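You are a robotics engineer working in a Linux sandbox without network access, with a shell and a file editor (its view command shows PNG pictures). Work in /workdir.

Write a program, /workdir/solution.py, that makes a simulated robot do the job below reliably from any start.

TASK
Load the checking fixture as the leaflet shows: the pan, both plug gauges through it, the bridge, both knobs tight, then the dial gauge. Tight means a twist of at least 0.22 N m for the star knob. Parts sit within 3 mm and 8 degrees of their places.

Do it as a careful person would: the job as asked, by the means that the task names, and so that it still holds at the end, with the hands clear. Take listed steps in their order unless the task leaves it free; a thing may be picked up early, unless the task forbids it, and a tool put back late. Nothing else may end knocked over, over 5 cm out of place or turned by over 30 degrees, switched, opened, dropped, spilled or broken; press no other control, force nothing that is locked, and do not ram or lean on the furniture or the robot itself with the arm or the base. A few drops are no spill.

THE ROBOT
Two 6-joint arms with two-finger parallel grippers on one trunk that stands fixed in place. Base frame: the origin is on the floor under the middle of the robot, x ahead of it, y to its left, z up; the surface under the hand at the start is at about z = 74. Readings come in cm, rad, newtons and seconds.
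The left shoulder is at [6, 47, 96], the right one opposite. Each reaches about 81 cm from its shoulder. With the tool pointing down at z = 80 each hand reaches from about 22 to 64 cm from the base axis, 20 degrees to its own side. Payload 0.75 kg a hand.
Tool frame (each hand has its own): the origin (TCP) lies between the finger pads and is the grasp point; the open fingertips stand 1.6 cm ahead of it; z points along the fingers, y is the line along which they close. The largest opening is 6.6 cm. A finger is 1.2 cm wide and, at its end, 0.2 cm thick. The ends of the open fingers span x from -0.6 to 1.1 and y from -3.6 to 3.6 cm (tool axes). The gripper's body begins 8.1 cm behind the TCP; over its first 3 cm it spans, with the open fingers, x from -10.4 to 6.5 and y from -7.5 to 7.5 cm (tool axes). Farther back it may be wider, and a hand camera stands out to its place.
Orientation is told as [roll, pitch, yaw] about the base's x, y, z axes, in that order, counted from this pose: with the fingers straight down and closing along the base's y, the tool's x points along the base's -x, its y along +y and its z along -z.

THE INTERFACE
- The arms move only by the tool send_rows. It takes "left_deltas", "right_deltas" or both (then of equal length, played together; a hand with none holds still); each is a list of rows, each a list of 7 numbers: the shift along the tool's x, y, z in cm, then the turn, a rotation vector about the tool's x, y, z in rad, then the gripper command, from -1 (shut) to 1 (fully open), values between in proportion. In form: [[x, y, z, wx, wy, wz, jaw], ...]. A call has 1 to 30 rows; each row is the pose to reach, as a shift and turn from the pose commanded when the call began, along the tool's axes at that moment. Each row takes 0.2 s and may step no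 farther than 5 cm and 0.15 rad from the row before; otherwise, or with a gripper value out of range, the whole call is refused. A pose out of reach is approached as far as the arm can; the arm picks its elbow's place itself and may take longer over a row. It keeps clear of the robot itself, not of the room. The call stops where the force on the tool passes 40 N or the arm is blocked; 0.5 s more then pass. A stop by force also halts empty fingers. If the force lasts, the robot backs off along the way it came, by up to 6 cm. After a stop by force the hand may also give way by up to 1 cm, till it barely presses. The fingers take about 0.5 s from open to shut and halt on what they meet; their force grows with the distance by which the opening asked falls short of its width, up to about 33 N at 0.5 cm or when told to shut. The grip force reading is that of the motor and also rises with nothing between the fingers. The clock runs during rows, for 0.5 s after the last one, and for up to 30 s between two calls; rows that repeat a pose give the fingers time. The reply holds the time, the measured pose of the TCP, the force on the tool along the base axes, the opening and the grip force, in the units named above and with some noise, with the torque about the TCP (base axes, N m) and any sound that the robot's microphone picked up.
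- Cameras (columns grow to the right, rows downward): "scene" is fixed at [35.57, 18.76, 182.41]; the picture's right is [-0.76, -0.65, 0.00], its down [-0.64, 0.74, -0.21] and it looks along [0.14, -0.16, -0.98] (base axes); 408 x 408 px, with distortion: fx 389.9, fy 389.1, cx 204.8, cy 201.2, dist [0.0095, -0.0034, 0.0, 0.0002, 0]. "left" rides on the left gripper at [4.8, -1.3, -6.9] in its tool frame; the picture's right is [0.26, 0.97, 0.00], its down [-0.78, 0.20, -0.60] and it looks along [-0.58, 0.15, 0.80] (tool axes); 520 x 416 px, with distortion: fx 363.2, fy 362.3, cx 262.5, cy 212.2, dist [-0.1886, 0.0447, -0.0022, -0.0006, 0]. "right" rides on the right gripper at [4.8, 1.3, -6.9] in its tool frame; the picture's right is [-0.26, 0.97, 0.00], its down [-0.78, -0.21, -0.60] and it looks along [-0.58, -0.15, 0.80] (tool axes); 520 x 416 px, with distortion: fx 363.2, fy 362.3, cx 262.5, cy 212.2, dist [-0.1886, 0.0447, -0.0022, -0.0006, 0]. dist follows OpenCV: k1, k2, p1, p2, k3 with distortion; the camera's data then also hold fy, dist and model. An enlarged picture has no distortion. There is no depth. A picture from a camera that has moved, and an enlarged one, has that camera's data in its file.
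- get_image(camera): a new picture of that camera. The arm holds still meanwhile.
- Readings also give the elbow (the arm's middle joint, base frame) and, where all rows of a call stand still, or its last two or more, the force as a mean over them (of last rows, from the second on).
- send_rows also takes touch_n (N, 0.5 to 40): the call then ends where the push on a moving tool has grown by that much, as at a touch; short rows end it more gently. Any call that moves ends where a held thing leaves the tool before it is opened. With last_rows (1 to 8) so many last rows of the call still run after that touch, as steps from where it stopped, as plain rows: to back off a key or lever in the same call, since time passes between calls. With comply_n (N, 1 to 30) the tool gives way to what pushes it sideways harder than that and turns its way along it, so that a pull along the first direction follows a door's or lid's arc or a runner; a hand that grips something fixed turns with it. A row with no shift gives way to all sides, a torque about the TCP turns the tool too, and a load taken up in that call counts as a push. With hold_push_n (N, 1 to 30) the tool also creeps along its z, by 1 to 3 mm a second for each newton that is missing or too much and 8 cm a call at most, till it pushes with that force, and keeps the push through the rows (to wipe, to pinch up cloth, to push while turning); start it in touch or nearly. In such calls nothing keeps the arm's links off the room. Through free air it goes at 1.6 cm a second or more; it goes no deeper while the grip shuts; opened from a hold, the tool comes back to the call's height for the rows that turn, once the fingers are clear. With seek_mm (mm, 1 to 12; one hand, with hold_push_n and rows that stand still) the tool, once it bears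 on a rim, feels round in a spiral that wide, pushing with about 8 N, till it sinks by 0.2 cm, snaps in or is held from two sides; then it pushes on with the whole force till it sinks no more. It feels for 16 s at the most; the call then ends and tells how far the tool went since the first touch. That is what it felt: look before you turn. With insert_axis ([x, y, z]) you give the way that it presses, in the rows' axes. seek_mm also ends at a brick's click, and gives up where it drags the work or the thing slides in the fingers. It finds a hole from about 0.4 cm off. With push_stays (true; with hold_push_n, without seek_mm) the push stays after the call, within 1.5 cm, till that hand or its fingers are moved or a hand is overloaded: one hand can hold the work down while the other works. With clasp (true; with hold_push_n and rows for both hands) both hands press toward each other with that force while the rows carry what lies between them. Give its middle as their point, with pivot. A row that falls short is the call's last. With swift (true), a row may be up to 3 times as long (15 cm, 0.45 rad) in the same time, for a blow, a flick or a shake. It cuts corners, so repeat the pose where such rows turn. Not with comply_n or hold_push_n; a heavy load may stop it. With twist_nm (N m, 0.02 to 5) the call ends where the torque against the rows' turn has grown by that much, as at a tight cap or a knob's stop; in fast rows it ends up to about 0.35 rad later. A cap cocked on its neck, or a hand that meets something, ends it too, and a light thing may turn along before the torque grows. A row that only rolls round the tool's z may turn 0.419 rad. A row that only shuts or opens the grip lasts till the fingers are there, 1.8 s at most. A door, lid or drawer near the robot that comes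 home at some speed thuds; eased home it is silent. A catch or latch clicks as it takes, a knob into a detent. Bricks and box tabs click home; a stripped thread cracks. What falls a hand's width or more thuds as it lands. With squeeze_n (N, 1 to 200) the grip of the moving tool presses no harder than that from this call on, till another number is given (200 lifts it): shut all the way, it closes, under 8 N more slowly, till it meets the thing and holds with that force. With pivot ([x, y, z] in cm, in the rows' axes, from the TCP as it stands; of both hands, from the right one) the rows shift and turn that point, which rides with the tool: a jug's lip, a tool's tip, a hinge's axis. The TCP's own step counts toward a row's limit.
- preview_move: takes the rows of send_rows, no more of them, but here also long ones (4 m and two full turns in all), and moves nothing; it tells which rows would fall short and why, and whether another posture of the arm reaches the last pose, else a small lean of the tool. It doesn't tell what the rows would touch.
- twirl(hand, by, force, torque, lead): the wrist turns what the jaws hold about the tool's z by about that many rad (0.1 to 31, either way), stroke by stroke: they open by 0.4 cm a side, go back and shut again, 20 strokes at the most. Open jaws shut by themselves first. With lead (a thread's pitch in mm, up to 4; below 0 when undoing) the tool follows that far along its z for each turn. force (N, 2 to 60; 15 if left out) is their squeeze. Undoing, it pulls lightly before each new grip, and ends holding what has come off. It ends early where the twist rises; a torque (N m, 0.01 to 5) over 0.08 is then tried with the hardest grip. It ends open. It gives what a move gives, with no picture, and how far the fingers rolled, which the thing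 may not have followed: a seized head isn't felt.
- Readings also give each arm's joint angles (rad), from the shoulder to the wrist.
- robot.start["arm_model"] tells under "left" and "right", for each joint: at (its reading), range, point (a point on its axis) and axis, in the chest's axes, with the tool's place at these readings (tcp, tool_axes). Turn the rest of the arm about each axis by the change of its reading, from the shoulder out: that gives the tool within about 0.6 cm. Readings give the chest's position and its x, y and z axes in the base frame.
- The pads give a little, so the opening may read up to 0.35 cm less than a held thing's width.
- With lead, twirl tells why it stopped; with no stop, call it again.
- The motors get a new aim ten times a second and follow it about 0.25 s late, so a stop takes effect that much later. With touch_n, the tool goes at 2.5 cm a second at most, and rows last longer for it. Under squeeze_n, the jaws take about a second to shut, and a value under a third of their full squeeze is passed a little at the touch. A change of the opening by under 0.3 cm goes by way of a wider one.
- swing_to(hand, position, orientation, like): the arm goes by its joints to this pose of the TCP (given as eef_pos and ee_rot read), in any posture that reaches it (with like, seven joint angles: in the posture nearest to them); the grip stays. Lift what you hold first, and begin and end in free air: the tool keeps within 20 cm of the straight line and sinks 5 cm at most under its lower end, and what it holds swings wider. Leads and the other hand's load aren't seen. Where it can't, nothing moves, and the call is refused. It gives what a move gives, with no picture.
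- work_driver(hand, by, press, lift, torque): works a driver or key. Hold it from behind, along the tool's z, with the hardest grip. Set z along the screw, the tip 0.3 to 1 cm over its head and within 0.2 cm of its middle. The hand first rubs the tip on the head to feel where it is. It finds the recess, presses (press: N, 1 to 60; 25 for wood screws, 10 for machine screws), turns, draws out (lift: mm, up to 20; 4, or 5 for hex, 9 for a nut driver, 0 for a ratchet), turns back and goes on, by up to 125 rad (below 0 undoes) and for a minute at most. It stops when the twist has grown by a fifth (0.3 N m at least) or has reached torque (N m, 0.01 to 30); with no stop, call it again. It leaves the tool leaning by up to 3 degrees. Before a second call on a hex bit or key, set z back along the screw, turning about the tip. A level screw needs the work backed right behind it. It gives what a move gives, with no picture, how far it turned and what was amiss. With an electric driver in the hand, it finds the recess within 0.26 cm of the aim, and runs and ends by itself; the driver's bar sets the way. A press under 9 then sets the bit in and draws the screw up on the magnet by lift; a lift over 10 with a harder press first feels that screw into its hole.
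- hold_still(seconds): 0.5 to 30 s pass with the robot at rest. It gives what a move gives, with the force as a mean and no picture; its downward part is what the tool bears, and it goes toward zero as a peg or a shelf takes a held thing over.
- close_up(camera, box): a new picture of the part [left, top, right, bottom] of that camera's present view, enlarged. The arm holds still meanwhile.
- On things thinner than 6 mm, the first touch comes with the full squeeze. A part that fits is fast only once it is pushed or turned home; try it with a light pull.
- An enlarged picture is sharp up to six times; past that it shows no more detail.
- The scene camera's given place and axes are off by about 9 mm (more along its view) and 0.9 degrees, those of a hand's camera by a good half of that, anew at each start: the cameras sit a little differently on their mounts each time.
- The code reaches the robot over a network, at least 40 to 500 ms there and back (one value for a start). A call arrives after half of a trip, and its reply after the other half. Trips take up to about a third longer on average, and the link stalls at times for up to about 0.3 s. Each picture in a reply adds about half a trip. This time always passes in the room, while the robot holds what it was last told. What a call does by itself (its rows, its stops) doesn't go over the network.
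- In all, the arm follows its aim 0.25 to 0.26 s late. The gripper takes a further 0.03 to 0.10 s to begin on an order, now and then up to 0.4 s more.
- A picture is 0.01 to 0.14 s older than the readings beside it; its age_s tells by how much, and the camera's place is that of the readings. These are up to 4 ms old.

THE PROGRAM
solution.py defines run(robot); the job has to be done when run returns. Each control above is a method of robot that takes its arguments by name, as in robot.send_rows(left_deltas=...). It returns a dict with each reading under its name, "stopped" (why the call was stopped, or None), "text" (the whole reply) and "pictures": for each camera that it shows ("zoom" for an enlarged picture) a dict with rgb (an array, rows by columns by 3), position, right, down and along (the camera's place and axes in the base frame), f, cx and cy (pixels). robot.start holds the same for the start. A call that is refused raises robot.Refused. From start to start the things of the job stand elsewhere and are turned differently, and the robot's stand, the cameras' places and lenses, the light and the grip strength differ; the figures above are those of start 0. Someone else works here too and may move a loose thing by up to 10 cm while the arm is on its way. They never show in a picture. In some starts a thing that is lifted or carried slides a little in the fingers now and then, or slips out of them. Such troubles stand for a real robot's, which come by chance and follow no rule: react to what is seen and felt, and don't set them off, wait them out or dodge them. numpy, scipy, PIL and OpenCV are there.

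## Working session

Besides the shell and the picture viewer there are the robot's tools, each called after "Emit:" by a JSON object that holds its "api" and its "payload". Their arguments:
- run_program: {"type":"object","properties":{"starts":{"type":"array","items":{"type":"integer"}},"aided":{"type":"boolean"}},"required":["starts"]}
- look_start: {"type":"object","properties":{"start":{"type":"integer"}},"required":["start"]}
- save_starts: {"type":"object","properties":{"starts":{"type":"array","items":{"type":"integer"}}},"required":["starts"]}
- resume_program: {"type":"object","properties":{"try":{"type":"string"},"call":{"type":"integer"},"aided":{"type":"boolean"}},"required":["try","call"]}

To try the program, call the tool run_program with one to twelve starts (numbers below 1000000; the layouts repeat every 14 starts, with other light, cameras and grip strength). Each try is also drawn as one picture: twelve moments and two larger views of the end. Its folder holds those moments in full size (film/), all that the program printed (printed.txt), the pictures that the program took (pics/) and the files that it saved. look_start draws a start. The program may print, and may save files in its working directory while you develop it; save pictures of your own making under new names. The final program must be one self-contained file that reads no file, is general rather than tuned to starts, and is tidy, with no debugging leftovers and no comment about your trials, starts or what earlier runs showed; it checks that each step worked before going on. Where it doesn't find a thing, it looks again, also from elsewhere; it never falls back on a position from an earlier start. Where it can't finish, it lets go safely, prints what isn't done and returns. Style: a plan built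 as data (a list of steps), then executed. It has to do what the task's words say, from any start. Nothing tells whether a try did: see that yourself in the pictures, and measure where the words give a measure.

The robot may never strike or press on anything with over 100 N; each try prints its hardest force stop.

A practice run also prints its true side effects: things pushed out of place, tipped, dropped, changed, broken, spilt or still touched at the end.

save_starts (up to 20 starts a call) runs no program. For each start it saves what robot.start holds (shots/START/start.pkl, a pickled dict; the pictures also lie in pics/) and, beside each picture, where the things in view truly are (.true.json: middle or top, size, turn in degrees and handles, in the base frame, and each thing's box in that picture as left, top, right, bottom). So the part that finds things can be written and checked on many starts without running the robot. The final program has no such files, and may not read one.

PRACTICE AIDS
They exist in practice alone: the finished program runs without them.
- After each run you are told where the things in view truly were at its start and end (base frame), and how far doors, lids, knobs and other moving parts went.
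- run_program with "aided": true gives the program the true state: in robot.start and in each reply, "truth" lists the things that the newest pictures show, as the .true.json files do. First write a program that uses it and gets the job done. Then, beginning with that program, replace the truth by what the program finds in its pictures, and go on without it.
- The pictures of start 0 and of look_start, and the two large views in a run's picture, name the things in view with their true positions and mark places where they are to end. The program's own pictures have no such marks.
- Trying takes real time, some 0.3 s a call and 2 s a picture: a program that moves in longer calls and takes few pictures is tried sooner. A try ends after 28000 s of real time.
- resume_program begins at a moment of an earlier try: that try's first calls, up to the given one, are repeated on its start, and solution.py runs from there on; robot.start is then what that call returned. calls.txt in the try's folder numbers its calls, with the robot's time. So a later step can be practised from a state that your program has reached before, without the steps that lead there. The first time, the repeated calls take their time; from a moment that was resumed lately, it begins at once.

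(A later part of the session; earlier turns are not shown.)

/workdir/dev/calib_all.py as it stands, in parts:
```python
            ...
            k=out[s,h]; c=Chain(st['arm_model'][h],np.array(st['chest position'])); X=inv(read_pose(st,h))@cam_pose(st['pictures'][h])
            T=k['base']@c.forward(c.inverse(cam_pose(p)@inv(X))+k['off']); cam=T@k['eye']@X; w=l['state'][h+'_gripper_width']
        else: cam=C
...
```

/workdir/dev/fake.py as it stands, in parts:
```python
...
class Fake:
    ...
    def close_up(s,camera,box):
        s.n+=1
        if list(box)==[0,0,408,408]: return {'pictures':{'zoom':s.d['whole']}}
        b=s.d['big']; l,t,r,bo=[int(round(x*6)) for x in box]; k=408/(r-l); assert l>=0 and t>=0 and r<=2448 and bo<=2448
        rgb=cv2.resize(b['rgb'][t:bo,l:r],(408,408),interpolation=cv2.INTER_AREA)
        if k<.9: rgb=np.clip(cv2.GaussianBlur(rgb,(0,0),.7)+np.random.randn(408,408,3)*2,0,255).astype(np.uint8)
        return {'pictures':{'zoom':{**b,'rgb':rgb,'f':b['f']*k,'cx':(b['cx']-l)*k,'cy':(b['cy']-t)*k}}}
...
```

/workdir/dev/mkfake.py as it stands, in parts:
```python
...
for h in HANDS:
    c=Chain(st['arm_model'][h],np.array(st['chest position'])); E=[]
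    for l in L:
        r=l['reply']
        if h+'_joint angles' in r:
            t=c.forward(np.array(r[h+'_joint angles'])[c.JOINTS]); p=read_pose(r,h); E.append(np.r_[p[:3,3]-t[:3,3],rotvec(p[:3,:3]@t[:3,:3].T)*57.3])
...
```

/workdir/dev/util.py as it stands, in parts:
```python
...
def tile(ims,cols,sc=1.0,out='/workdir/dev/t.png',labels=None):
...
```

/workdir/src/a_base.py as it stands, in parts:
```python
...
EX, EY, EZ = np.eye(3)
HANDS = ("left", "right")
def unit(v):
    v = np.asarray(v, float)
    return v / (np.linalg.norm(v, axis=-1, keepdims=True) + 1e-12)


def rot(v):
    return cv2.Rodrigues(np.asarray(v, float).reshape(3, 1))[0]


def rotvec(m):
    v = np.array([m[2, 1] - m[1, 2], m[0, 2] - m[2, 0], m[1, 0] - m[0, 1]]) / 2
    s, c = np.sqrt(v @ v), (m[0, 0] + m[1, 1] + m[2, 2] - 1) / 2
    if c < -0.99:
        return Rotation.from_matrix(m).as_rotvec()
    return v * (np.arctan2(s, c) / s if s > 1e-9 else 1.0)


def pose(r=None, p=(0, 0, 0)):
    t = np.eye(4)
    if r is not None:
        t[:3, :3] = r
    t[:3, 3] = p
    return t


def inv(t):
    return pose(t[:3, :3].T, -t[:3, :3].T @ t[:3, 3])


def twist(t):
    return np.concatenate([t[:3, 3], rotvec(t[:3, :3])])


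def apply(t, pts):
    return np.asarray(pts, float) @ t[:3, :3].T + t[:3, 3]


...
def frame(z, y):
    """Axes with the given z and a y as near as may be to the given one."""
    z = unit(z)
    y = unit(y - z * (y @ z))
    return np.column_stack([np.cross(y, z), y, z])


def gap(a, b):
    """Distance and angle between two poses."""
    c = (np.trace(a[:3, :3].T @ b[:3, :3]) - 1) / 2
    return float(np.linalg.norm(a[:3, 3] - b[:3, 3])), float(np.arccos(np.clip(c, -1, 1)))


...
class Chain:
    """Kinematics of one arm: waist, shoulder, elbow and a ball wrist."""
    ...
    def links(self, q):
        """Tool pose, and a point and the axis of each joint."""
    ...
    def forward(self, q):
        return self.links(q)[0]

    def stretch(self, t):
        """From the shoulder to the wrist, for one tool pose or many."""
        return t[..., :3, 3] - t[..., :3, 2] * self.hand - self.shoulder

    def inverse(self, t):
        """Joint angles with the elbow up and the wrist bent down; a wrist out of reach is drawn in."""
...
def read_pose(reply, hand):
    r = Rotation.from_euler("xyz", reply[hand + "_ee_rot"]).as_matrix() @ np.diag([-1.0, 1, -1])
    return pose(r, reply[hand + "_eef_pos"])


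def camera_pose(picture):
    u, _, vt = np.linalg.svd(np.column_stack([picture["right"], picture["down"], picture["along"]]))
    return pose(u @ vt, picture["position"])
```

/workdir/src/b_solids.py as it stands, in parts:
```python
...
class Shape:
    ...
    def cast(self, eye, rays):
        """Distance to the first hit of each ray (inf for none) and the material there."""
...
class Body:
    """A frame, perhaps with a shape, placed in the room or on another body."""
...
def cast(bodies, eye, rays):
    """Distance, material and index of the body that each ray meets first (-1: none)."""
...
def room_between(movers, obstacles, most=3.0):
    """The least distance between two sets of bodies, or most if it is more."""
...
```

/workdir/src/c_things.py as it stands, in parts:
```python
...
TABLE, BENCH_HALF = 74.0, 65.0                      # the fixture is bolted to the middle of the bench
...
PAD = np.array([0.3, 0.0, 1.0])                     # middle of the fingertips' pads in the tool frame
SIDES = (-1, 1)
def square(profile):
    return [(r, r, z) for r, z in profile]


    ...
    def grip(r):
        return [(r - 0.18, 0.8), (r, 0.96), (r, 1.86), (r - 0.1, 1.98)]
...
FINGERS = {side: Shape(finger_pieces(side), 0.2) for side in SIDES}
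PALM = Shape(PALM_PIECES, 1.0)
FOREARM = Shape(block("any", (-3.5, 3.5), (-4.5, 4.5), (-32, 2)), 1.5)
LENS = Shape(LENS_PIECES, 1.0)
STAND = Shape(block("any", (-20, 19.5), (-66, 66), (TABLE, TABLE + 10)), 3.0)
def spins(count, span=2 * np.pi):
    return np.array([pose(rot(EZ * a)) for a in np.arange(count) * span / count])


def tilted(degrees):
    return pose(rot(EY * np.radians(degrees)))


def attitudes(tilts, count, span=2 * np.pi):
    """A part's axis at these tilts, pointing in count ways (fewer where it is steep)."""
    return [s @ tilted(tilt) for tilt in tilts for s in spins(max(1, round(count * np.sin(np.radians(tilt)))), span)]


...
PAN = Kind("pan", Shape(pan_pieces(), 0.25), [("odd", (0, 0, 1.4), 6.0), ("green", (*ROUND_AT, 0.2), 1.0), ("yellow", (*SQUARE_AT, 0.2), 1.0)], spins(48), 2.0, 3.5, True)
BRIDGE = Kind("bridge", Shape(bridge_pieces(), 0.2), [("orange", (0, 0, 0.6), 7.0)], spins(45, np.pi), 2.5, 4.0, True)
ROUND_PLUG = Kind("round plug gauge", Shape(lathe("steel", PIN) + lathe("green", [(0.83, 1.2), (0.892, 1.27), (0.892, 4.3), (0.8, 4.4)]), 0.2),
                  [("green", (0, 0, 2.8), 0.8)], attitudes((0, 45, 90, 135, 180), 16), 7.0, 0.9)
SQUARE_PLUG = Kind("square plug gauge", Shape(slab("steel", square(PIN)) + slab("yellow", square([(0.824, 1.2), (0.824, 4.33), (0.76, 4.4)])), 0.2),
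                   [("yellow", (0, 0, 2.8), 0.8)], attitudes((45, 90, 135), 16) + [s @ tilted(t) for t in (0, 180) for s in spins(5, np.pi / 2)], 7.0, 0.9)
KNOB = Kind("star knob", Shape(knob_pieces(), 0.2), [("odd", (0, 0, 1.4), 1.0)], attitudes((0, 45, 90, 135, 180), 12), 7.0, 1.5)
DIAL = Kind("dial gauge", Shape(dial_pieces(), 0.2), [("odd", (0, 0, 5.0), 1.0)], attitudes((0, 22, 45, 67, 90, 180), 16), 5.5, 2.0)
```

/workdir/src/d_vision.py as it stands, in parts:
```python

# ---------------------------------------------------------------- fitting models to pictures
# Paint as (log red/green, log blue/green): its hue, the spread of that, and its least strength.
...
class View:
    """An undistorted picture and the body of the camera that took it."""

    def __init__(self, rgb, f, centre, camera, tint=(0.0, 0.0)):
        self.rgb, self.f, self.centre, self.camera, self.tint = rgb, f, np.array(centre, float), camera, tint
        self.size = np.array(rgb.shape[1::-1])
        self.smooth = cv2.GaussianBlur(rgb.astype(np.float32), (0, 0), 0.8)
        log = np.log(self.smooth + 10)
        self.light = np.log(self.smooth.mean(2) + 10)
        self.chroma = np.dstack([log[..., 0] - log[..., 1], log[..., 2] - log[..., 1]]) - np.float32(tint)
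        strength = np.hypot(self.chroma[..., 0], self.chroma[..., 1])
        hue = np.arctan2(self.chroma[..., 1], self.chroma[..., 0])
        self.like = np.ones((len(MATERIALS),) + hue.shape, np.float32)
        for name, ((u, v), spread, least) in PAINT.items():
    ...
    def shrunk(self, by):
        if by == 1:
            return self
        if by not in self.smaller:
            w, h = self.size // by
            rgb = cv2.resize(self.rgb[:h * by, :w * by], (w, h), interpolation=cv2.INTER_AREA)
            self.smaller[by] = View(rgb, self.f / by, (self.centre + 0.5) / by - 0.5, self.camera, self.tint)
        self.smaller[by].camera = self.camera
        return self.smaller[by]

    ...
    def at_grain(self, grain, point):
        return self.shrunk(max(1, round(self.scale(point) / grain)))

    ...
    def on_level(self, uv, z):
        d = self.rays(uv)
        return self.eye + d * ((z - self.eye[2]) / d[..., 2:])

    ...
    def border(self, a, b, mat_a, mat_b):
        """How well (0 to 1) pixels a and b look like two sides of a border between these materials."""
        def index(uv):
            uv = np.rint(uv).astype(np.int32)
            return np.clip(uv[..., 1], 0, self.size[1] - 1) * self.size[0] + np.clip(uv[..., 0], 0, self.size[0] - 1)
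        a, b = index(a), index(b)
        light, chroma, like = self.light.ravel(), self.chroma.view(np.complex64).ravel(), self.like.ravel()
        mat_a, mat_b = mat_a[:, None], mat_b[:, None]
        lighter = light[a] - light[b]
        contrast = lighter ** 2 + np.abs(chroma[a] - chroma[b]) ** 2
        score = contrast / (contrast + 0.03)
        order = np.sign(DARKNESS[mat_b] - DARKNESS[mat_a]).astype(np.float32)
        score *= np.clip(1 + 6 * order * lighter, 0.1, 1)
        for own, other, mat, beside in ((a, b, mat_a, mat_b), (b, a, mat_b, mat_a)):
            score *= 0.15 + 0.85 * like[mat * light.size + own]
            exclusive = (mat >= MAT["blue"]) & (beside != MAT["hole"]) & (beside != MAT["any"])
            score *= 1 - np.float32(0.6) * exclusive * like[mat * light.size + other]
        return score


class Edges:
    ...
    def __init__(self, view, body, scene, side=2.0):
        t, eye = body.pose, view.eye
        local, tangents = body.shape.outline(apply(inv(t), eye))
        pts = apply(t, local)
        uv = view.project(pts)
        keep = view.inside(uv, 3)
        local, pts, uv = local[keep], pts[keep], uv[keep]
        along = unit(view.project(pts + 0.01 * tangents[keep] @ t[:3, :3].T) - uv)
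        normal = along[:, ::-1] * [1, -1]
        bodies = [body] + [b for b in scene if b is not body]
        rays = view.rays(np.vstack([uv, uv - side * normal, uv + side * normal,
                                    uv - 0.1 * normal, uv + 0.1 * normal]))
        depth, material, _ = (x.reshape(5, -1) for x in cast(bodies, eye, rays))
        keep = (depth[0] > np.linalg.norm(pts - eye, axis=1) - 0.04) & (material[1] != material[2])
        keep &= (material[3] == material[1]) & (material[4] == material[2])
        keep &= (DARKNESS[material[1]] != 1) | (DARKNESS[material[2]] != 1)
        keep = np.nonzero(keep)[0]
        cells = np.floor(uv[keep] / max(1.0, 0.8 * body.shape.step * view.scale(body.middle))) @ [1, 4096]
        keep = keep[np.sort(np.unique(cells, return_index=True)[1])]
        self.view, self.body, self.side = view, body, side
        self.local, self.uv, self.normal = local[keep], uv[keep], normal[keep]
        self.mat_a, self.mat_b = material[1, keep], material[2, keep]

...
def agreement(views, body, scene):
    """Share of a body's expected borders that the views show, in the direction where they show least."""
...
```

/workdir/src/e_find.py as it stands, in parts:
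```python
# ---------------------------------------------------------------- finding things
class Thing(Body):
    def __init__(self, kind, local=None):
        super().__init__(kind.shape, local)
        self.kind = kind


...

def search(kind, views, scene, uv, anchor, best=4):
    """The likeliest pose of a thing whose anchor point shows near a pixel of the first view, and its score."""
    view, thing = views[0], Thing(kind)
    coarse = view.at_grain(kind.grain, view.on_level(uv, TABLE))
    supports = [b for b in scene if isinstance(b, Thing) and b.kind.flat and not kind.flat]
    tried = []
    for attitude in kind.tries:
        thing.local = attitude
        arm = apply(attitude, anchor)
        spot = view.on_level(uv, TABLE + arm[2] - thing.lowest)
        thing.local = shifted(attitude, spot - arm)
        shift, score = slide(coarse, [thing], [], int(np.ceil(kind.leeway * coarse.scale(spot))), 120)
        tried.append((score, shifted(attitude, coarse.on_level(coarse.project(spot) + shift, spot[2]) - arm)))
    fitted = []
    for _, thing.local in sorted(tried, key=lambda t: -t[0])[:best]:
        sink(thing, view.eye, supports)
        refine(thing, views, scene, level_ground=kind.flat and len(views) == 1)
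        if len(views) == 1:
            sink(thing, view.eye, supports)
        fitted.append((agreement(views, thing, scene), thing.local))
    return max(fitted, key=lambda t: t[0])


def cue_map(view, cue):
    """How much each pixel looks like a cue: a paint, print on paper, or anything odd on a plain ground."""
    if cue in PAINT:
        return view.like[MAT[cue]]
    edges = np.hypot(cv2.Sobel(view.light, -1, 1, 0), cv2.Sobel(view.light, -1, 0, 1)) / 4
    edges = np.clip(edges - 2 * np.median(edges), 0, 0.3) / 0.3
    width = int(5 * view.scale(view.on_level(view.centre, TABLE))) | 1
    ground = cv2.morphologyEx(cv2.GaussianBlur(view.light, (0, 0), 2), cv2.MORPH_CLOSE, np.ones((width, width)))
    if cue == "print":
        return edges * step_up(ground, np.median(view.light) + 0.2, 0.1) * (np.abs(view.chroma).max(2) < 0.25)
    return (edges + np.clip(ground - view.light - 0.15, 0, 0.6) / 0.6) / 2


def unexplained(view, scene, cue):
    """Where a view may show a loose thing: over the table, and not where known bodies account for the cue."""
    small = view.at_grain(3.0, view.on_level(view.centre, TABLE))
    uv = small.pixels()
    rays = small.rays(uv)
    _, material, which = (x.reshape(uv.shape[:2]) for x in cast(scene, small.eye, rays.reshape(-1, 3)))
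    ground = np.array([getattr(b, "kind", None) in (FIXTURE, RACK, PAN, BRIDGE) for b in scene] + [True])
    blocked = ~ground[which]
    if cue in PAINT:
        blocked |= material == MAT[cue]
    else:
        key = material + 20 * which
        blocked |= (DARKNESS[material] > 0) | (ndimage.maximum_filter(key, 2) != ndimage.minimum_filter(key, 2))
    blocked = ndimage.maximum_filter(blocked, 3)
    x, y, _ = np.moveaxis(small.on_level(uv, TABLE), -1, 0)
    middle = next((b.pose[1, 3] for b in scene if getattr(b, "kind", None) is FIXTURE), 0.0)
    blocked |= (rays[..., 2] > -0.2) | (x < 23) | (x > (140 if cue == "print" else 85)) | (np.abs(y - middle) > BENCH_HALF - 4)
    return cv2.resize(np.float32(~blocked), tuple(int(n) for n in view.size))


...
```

View /workdir/dev/t.png

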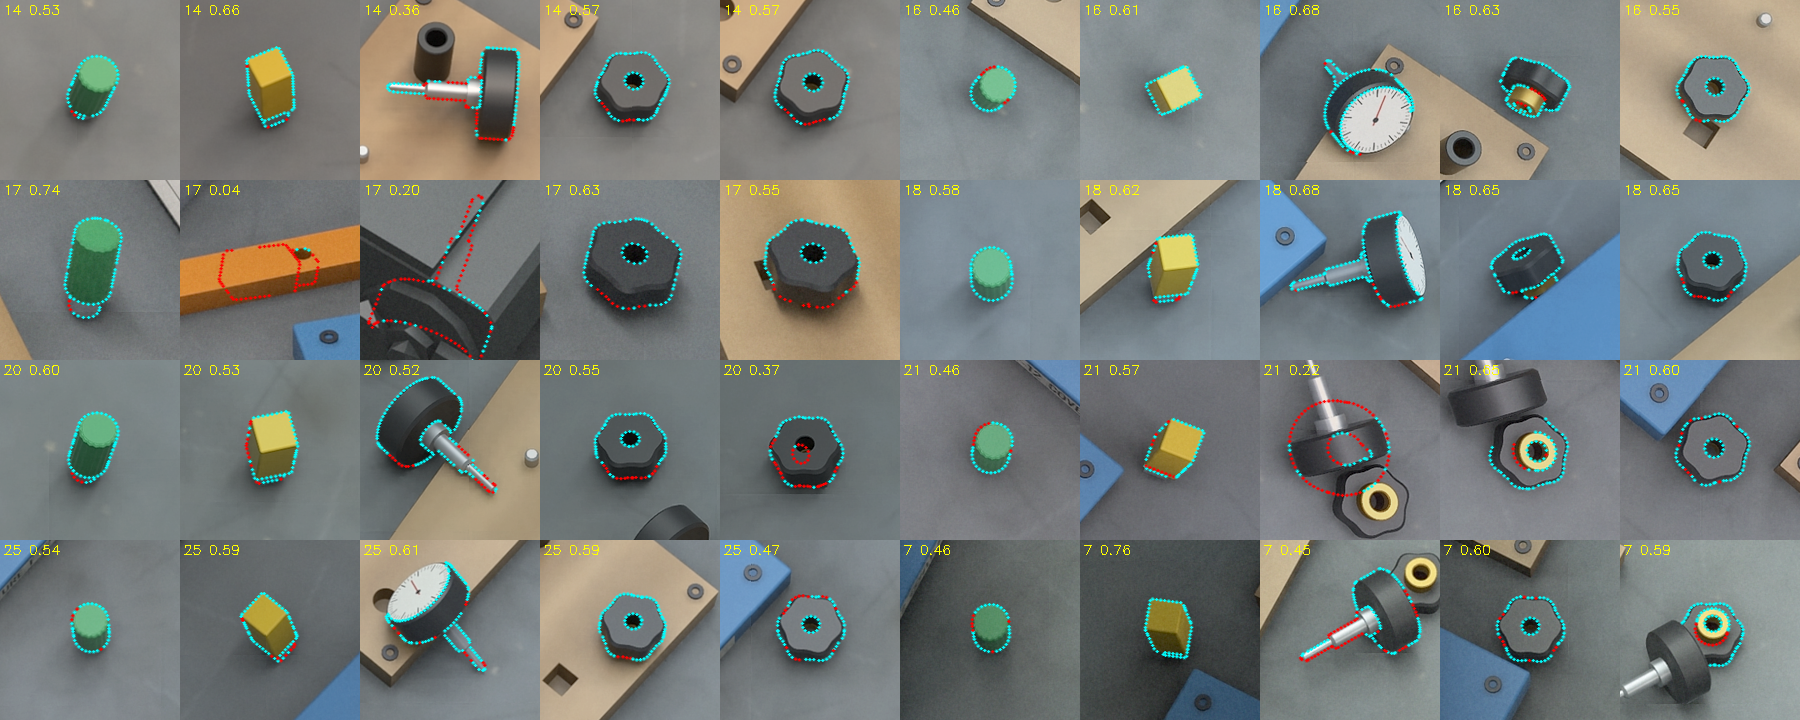

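```bash
cd /workdir && export OMP_NUM_THREADS=1 && python3 - <<'E'
p='src/d_vision.py'; s=open(p).read()
s=s.replace('''    """An undistorted picture and the body of the camera that took it."""

    def __init__(self, rgb, f, centre, camera, tint=(0.0, 0.0)):
        self.rgb, self.f, self.centre, self.camera, self.tint = rgb, f, np.array(centre, float), camera, tint
''','''    """An undistorted picture, the body of the camera that took it, and the arms' bodies as they then stood."""

    def __init__(self, rgb, f, centre, camera, tint=(0.0, 0.0), arms=()):
        self.rgb, self.f, self.centre = rgb, f, np.array(centre, float)
        self.camera, self.tint, self.arms = camera, tint, list(arms)
''')
s=s.replace('''(self.centre + 0.5) / by - 0.5, self.camera, self.tint)
        self.smaller[by].camera = self.camera
''','''(self.centre + 0.5) / by - 0.5, self.camera, self.tint, self.arms)
''')
s=s.replace("[b for b in scene if b is not body]","[b for b in scene + view.arms if b is not body]")
s=s.replace('''(beside != MAT["hole"]) & (beside != MAT["any"])
''','''(beside != MAT["hole"]) & (beside != MAT["any"])
            exclusive &= (mat != MAT["wood"]) | (beside != MAT["steel"])
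''')
open(p,'w').write(s)
p='src/e_find.py'; s=open(p).read()
s=s.replace("uv, anchor, best=4):","uv, anchor):").replace("[:best]:","[:12]:")
s=s.replace('''        fitted.append((agreement(views, thing, scene), thing.local))
''','''        fitted.append((agreement(views, thing, scene), thing.local))
        if len(fitted) >= 4 and not 0.15 < max(score for score, _ in fitted) < SURE:
            break
''')
s=s.replace('''class Thing(Body):''','''SEEN, SURE = 0.3, 0.52      # agreement that counts as a sighting, and as one past doubt


class Thing(Body):''')
s=s.replace('''    small = view.at_grain(3.0, view.on_level(view.centre, TABLE))
''','''    small, scene = view.at_grain(3.0, view.on_level(view.size / 2, TABLE)), scene + view.arms
''').replace("view.on_level(view.centre, TABLE)","view.on_level(view.size / 2, TABLE)")
s=s.replace('''    blocked = ~ground[which]
''','''    blocked = ~ground[which] | ndimage.maximum_filter(which >= len(scene) - len(view.arms), 9)
''')
open(p,'w').write(s)
p='src/c_things.py'; s=open(p).read()
s=s.replace('''attitudes((0, 45, 90, 135, 180), 12), 7.0, 1.5)''','''attitudes((45, 90, 135), 12) + [s @ tilted(t) for t in (0, 180) for s in spins(3, np.pi / 3)], 7.0, 1.5)''')
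s=s.replace('''attitudes((0, 22, 45, 67, 90, 180), 16), 5.5, 2.0)''','''attitudes((0, 22, 45, 67, 90, 180), 20), 5.5, 2.4)''')
open(p,'w').write(s)
E
cat > src/f_arm.py <<'E'


# ---------------------------------------------------------------- one arm
OPEN = 6.6


class Trouble(Exception):
    """Something didn't go as planned; the step has to be taken up afresh."""


def hand_bodies(tool, width):
    return [Body(FINGERS[s], pose(p=(0, s * width / 2, 0)), tool) for s in SIDES] + [Body(PALM, parent=tool)]


def weigh(told, noise):
    """Square root of an information matrix, once independent noise is added."""
    cover = np.linalg.inv(told + 1e-3 * np.eye(len(told))) + np.diag(np.square(noise))
    return np.linalg.inv(np.linalg.cholesky((cover + cover.T) / 2))


class Arm:
    """Knows where an arm truly is, and moves it in spite of its soft, sticky joints."""
    SAG = np.radians([0, 0.176, 0.085, 0, 0, 0])             # for each N m of weight
    DRAG = np.radians([0.15, 0.55, 0.55, 0.2, 0.3, 0.12])    # how far a moving joint trails its aim
    LOAD_DRAG = np.radians([0, 0.08, 0, 0, 0, 0])            # and how much farther for each N m
    LOW = np.array([-1.9, -1.3, 0.3, -2.4, 0.3, -2.85])
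    HIGH = np.array([1.9, 1.205, 2.7, 2.4, 2.1, 2.85])
    DOUBT = np.array([3, 3, 0.1, 1e-3, 1e-3, 0.03, 0.007, 0.009, 0.009, 0.044, 0.044, 0.044, 0.7, 0.7, 0.7, 0.008, 0.008, 0.008])

    def __init__(self, robot, name):
        start = robot.start
        self.robot, self.name = robot, name
        self.chain = Chain(start["arm_model"][name], start["chest position"])
        self.given_mount = inv(read_pose(start, name)) @ camera_pose(start["pictures"][name])
        self.errors, self.sightings = np.zeros(18), []
        self.base, self.offsets, self.mount = self.unpack(self.errors)
        self.bias = np.zeros((2, 6))
        self.opening, self.held, self.grip = OPEN, None, Body(None, pose(p=PAD))
        self.read(start)
        self.aim, self.aim_known = self.reading - self.lag(self.q, np.zeros(6)), False

    # where it is
    def unpack(self, errors):
        """The base's pose, the joints' offsets and the camera's mount that these errors stand for."""
        return (pose(rot(errors[3:6]), errors[:3]), errors[6:12], self.given_mount @ pose(rot(errors[15:]), errors[12:15]))

    def read(self, reply):
        q = np.array(reply[self.name + "_joint angles"])[Chain.JOINTS]
        tool, points, axes = self.chain.links(q)
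        told = read_pose(reply, self.name)
        jac = np.vstack([np.cross(axes, tool[:3, 3] - points).T / 0.012, axes.T / 0.001, np.eye(6) / 0.0006])
        miss = np.concatenate([(told[:3, 3] - tool[:3, 3]) / 0.012, rotvec(told[:3, :3] @ tool[:3, :3].T) / 0.001, np.zeros(6)])
        self.reading = q + np.linalg.solve(jac.T @ jac, jac.T @ miss)
        self.width = reply[self.name + "_gripper_width"]
        self.torque = np.array(reply[self.name + "_wrist_torque"])
        self.place()

    def place(self):
        self.q = self.reading + self.offsets
        self.tool = self.grip.parent = Body(None, self.tool_at(self.q))
        self.camera = Body(None, self.mount, self.tool)

    def calibrate(self):
        """Fits the arm's errors to where its camera was seen to be: in the room, or (no reading) on the hand."""
        def misfit(errors):
            base, offsets, mount = self.unpack(errors)
            return np.concatenate([errors / self.DOUBT] + [
                weight @ twist(inv(seen) @ (mount if q is None else base @ self.chain.forward(q + offsets) @ mount))
                for q, seen, weight in self.sightings])
        for turn in range(5):
            miss = misfit(self.errors)
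            jac = np.column_stack([(misfit(self.errors + 1e-6 * e) - miss) / 1e-6 for e in np.eye(18)])
            odd = np.square(miss[18:].reshape(-1, 6)).sum(1) * (turn > 1)
            trust = np.concatenate([np.ones(18), np.repeat(1 / (1 + odd / 30), 6)])
            self.errors = self.errors - np.linalg.solve(jac.T @ (jac * trust[:, None]), jac.T @ (miss * trust))
        self.base, self.offsets, self.mount = self.unpack(self.errors)
        self.place()

    @property
    def shoulder(self):
        return apply(self.base, self.chain.shoulder)

    def tool_at(self, q):
        return self.base @ self.chain.forward(q)

    def joints(self, t):
        return self.chain.inverse(inv(self.base) @ t)

    def strain(self, t):
        """How awkward tool poses are for the arm; inf where they are out of its reach."""
        t = inv(self.base) @ t
        q, far = self.chain.inverse(t) - self.offsets, np.linalg.norm(self.chain.stretch(t), axis=-1)
        cost = (0.5 * np.clip((far - 57) / 3, 0, 1) ** 2 + 0.3 * np.clip((32 - far) / 10, 0, 1) ** 2
                + 0.4 * np.clip((0.8 - q[..., 4]) / 0.5, 0, 1) ** 2 + 0.05 * q[..., 3] ** 2 + 0.015 * q[..., 5] ** 2)
        return np.where((far < 59.8) & (q > self.LOW).all(-1) & (q < self.HIGH).all(-1), cost, np.inf)

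    def limbs(self, q):
        _, points, axes = self.chain.links(q)
        return [Body(FOREARM, self.base @ pose(frame(b - a, axes[1]), b)) for a, b in (points[1:3], points[2:4])]

    def bodies(self, q=None):
        """The arm's solids as it stands, or as it would stand with other joint angles."""
        tool = self.tool if q is None else Body(None, self.tool_at(q))
        return hand_bodies(tool, self.width) + self.limbs(self.q if q is None else q) + [Body(LENS, parent=tool)]

    def solve(self, goal, point, q=None, lever=1.0):
        """Joint angles that take a point of the tool to its place at the goal pose, waist and elbow held still."""
        q, free, goal = np.array(self.q if q is None else q), [1, 3, 4, 5], inv(self.base) @ goal
        weight = np.array([1, 1, 1, 1, 1, lever])
        for _ in range(4):
            tool, points, axes = self.chain.links(q)
            at = apply(tool, point)
            jac = (np.hstack([np.cross(axes, at - points), axes]) * weight)[free].T
            miss = np.concatenate([apply(goal, point) - at, rotvec(goal[:3, :3] @ tool[:3, :3].T)]) * weight
            q[free] += np.linalg.solve(jac.T @ jac + 1e-4 * np.eye(4), jac.T @ miss)
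        return q

    def raised(self, q, by):
        """Joint angles with the tool about so much higher, by the shoulder alone."""
        reach = np.hypot(*(self.chain.forward(q)[:2, 3] - self.chain.shoulder[:2]))
        return q - np.eye(6)[1] * by / reach

    # how it moves
    def lag(self, q, way):
        """Where the joints come to rest beside their aims after moving this way (0: not moving)."""
        tool, points, axes = self.chain.links(q)
        weight = np.zeros(6)
        for kg, at, count in ((0.8, points[1:3].mean(0), 2), (0.9, points[2:4].mean(0), 3), (0.9, apply(tool, -12.5 * EZ), 6)):
            weight[:count] += (np.cross(at - points, -0.0981 * kg * EZ) * axes).sum(1)[:count]
        learnt = (self.bias[0] * (1 - way) + self.bias[1] * (1 + way)) / 2
        return self.SAG * weight - way * (self.DRAG + self.LOAD_DRAG * np.abs(weight)) + learnt

    def play(self, aims, **options):
        """Sends joint aims as rows. Tells whether they ran to their end."""
        rows, last = [], self.aim
        for aim in aims:
            shift, turn = gap(self.chain.forward(last), self.chain.forward(aim))
            rows += list(np.linspace(last, aim, 2 + int(max(shift / 4.6, turn / 0.138)))[1:])
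            last = aim
        for i in range(0, len(rows), 30):
            origin = inv(self.chain.forward(self.aim))
            deltas = [[*map(float, twist(origin @ self.chain.forward(aim))), float(2 * self.opening / OPEN - 1)]
                      for aim in rows[i:i + 30]]
            reply = self.robot.send_rows(**{self.name + "_deltas": deltas}, **options)
            self.read(reply)
            if reply["stopped"]:
                self.aim, self.aim_known = self.reading, False
                return False
            self.aim = rows[i + len(deltas) - 1]
        return True

    def follow(self, path, learn=True):
        """Leads the joints along a path, a row for each point; in free air it learns from where they end."""
        way, last, aims = np.zeros(6), self.q, []
        for q in path:
            way, last = np.where(np.abs(q - last) > 1e-5, np.sign(q - last), way), q
            aims.append(q - self.offsets - self.lag(q, way))
        ended = self.play(aims + aims[-1:])
        if ended and learn:
            miss = np.clip(self.q - last, -0.012, 0.012) * 0.8
            self.bias = np.clip(self.bias + miss * [way < 0, way > 0], -0.025, 0.025)
        return ended

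    def glide(self, path, pace=1.0):
        """Moves through free air along a path of joint angles, easing in and out."""
        path = np.vstack([self.q, path])
        poses = [self.chain.forward(q) for q in path]
        steps = np.array([gap(a, b) for a, b in zip(poses, poses[1:])]) / [4.0, 0.125]
        steps = np.maximum(steps.max(1), np.abs(np.diff(path, axis=0)).max(1) / 0.16) / pace
        along = np.concatenate([[0], np.cumsum(steps + 1e-9)])
        count = int(np.ceil(along[-1] + min(3, 2 * np.sqrt(along[-1]))))
        speed = np.minimum(1, np.minimum(np.arange(count) + 0.7, count - np.arange(count) - 0.6) / 3)
        marks = np.cumsum(speed) / speed.sum() * along[-1]
        if not self.follow(np.column_stack([np.interp(marks, along, joint) for joint in path.T])):
            raise Trouble(f"the {self.name} arm was stopped on its way")

    def rest(self):
        """Lets the joints stand where they are, with no pull left in them."""
        self.play([self.reading - self.lag(self.q, np.zeros(6))])

    def set_jaws(self, opening, **options):
        self.opening = float(np.clip(opening, 0, OPEN))
        self.play([self.aim] * 2, **options)

    def renew_aim(self):
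        """After a stop the commanded pose is known only roughly: in free air, set it anew."""
        aim = self.reading - self.lag(self.q, np.zeros(6))
        t = self.chain.forward(aim)
        turn = Rotation.from_matrix(t[:3, :3] @ np.diag([-1.0, 1, -1])).as_euler("xyz")
        try:
            reply = self.robot.swing_to(hand=self.name, position=t[:3, 3].tolist(), orientation=turn.tolist(),
                                        like=np.insert(aim, 2, 0).tolist())
        except self.robot.Refused:
            return
        self.read(reply)
        self.aim, self.aim_known = aim, not reply["stopped"]

    def trim(self, goal, point, within, lever=1.0):
        """Sets the wrist so that lowering the shoulder alone takes a point of the tool to its place at the goal."""
        for _ in range(6):
            q = self.solve(goal, point, lever=lever)
            change, plain = q - self.q, self.q
            plain = self.tool_at(np.where(np.arange(6) == 1, q, plain))
            miss = np.linalg.norm(apply(plain, point) - apply(goal, point))
            if max(miss, abs(rotvec(self.tool_at(q)[:3, :3] @ plain[:3, :3].T)[2]) * lever) < within:
                break
            worth = np.abs(change) * [0, 0, 0, 22 * np.sin(q[4]), 22, lever + 1] > within / 2
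            self.follow([self.q + change * worth])
E
cat > src/g_cell.py <<'E'


# ---------------------------------------------------------------- the cell: looking, finding, travelling
LOOSE = (BRIDGE, PAN, ROUND_PLUG, SQUARE_PLUG, KNOB, KNOB, DIAL)


def tint_of(picture):
    chroma = View(picture["rgb"], 1.0, (0, 0), None).chroma.reshape(-1, 2)
    return np.median(chroma[np.abs(chroma).max(1) < max(0.25, np.quantile(np.abs(chroma).max(1), 0.2))], 0)


class Cell:
    """What is known of the bench, with the means to learn more and to move the arms over it."""

    def __init__(self, robot):
        self.robot = robot
        self.lenses = {name: {k: v for k, v in p.items() if k != "rgb"} | {"size": np.array(p["rgb"].shape[1::-1]), "tint": tint_of(p)}
                       for name, p in robot.start["pictures"].items()}
        self.overhead = Body(None, camera_pose(self.lenses["scene"]))
        self.arms = [Arm(robot, name) for name in HANDS]
        self.things, self.fixture = [], None

    def other(self, arm):
        return self.arms[arm is self.arms[0]]

    def besides(self, *things):
        return [t for t in self.things if t not in things]

    def obstacles(self, *exempt):
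        return self.besides(*exempt) + [Body(STAND, self.arms[0].base)]

    # pictures
    def look(self, arm, point=None, span=None):
        """A view from an arm's camera (None: from overhead), enlarged to span cm about a point if one is given."""
        name, camera = (arm.name, arm.camera) if arm else ("scene", self.overhead)
        lens = self.lenses[name]
        corner, size = np.zeros(2), lens["size"]
        if point is not None:
            p = apply(inv(camera.pose), point)
            depth = max(p[2], 1.0)
            spread = min(p[:2] @ p[:2] / depth ** 2, 1.5)
            uv = p[:2] / depth * (1 + lens["dist"][0] * spread + lens["dist"][1] * spread ** 2) * lens["f"] + [lens["cx"], lens["cy"]]
            size = np.round(size * np.clip(span * lens["f"] / depth / size[1], 1 / 6, 1))
            corner = np.clip(np.round(uv - size / 2), 0, lens["size"] - size)
        picture = self.robot.close_up(camera=name, box=[int(n) for n in (*corner, *(corner + size))])["pictures"]["zoom"]
        arms = [b for a in self.arms for b in (a.bodies()[:2] if a is arm else a.bodies())]
        return View(picture["rgb"], picture["f"], (picture["cx"] - 0.5, picture["cy"] - 0.5), camera, lens["tint"], arms)

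    def viewpoints(self, arm, target, distances, slopes):
        """Postures that show the arm's camera a target above the fingers: joint angles, eyes and costs, roll last."""
        far, slope, turn, roll = np.meshgrid(distances, np.radians(slopes), np.arange(18) * np.pi / 9, np.arange(12) * np.pi / 6, indexing="ij")
        angles = np.stack([turn, np.pi / 2 + slope, roll], -1).reshape(-1, 3)
        cameras = np.tile(np.eye(4), (len(angles), 1, 1))
        cameras[:, :3, :3] = Rotation.from_euler("ZYZ", angles).as_matrix()
        cameras[:, :3, 3] = target - cameras[:, :3, 2] * far.reshape(-1, 1)
        tools = cameras @ pose(rot(-0.25 * EX)) @ inv(arm.mount)
        return arm.joints(tools).reshape(-1, 12, 6), cameras[::12, :3, 3], arm.strain(tools).reshape(-1, 12)

    def go_and_see(self, arm, body, distances, slopes, unlike=(), toward=None, room=2.5):
        """Takes an arm's camera to where it sees a body well, from another side than the eyes in unlike do."""
        target = body.middle
        postures, eyes, cost = self.viewpoints(arm, target, distances, slopes)
        cost += 0.12 * np.abs(postures - arm.q).max(-1) + 0.12 * np.abs(postures - (arm.q if toward is None else toward)).max(-1)
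        postures, cost = postures[np.arange(len(cost)), cost.argmin(1)], cost.min(1)
        for eye in unlike:
            cost += 2.0 * (unit(eyes - target) @ unit(eye - target)) ** 4
        points = apply(body.pose, body.shape.points[::1 + len(body.shape.points) // 60])
        screens = self.besides(body) + self.other(arm).bodies()
        best, least = None, np.inf
        for i in np.argsort(cost):
            if cost[i] >= least:
                break
            if self.room(arm, postures[i], self.obstacles()) < 2.5 or self.room(arm, postures[i], self.reach_of(self.other(arm)), room) < room:
                continue
            hidden = cast(screens, eyes[i], unit(points - eyes[i]))[0] < np.linalg.norm(points - eyes[i], axis=1) - 0.3
            if cost[i] + 2.5 * hidden.mean() < least:
                best, least = postures[i], cost[i] + 2.5 * hidden.mean()
        if best is not None and np.abs(best - arm.q).max() > 0.06:
            self.travel(arm, best)
            arm.rest()
        return best is not None

    # travelling
    def reach_of(self, arm):
        return arm.bodies() + ([arm.held] if arm.held else [])

    def room(self, arm, q, obstacles, most=3.0):
        """How near an arm in a posture, and what it holds, come to obstacles or the table."""
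        movers = arm.bodies(q)
        if arm.held:
            movers.append(Body(arm.held.shape, arm.tool_at(q) @ inv(arm.tool.pose) @ arm.held.pose))
        return min(room_between(movers, obstacles, most), min(b.lowest for b in movers) - TABLE + most - 3.0)

    def way(self, arm, goal, obstacles, margin):
        """A path of joint angles to a goal that keeps clear of obstacles, no higher than need be, or None."""
        needed = min(margin, 0.8 * min(self.room(arm, q, obstacles) for q in (arm.q, goal)) - 0.1)
        count = int(np.abs((goal - arm.q) * [60, 60, 40, 20, 20, 12]).sum() / 3) + 2
        line = np.linspace(arm.q, goal, count)
        heights = np.array([arm.tool_at(q)[2, 3] for q in line]) - TABLE
        for floor in (0, 8, 12, 15, 19, 24, 30, 38):
            path = [arm.raised(q, max(0.0, floor - h)) for q, h in zip(line, heights)]
            if all(self.room(arm, path[i], obstacles, max(needed, 0) + 0.1) + 2.9 - max(needed, 0) >= needed or False
                   for i in np.argsort(np.abs(np.arange(count) - count / 2))):
                return [*path, goal]
        return None
E
```

```text
(no output)
```

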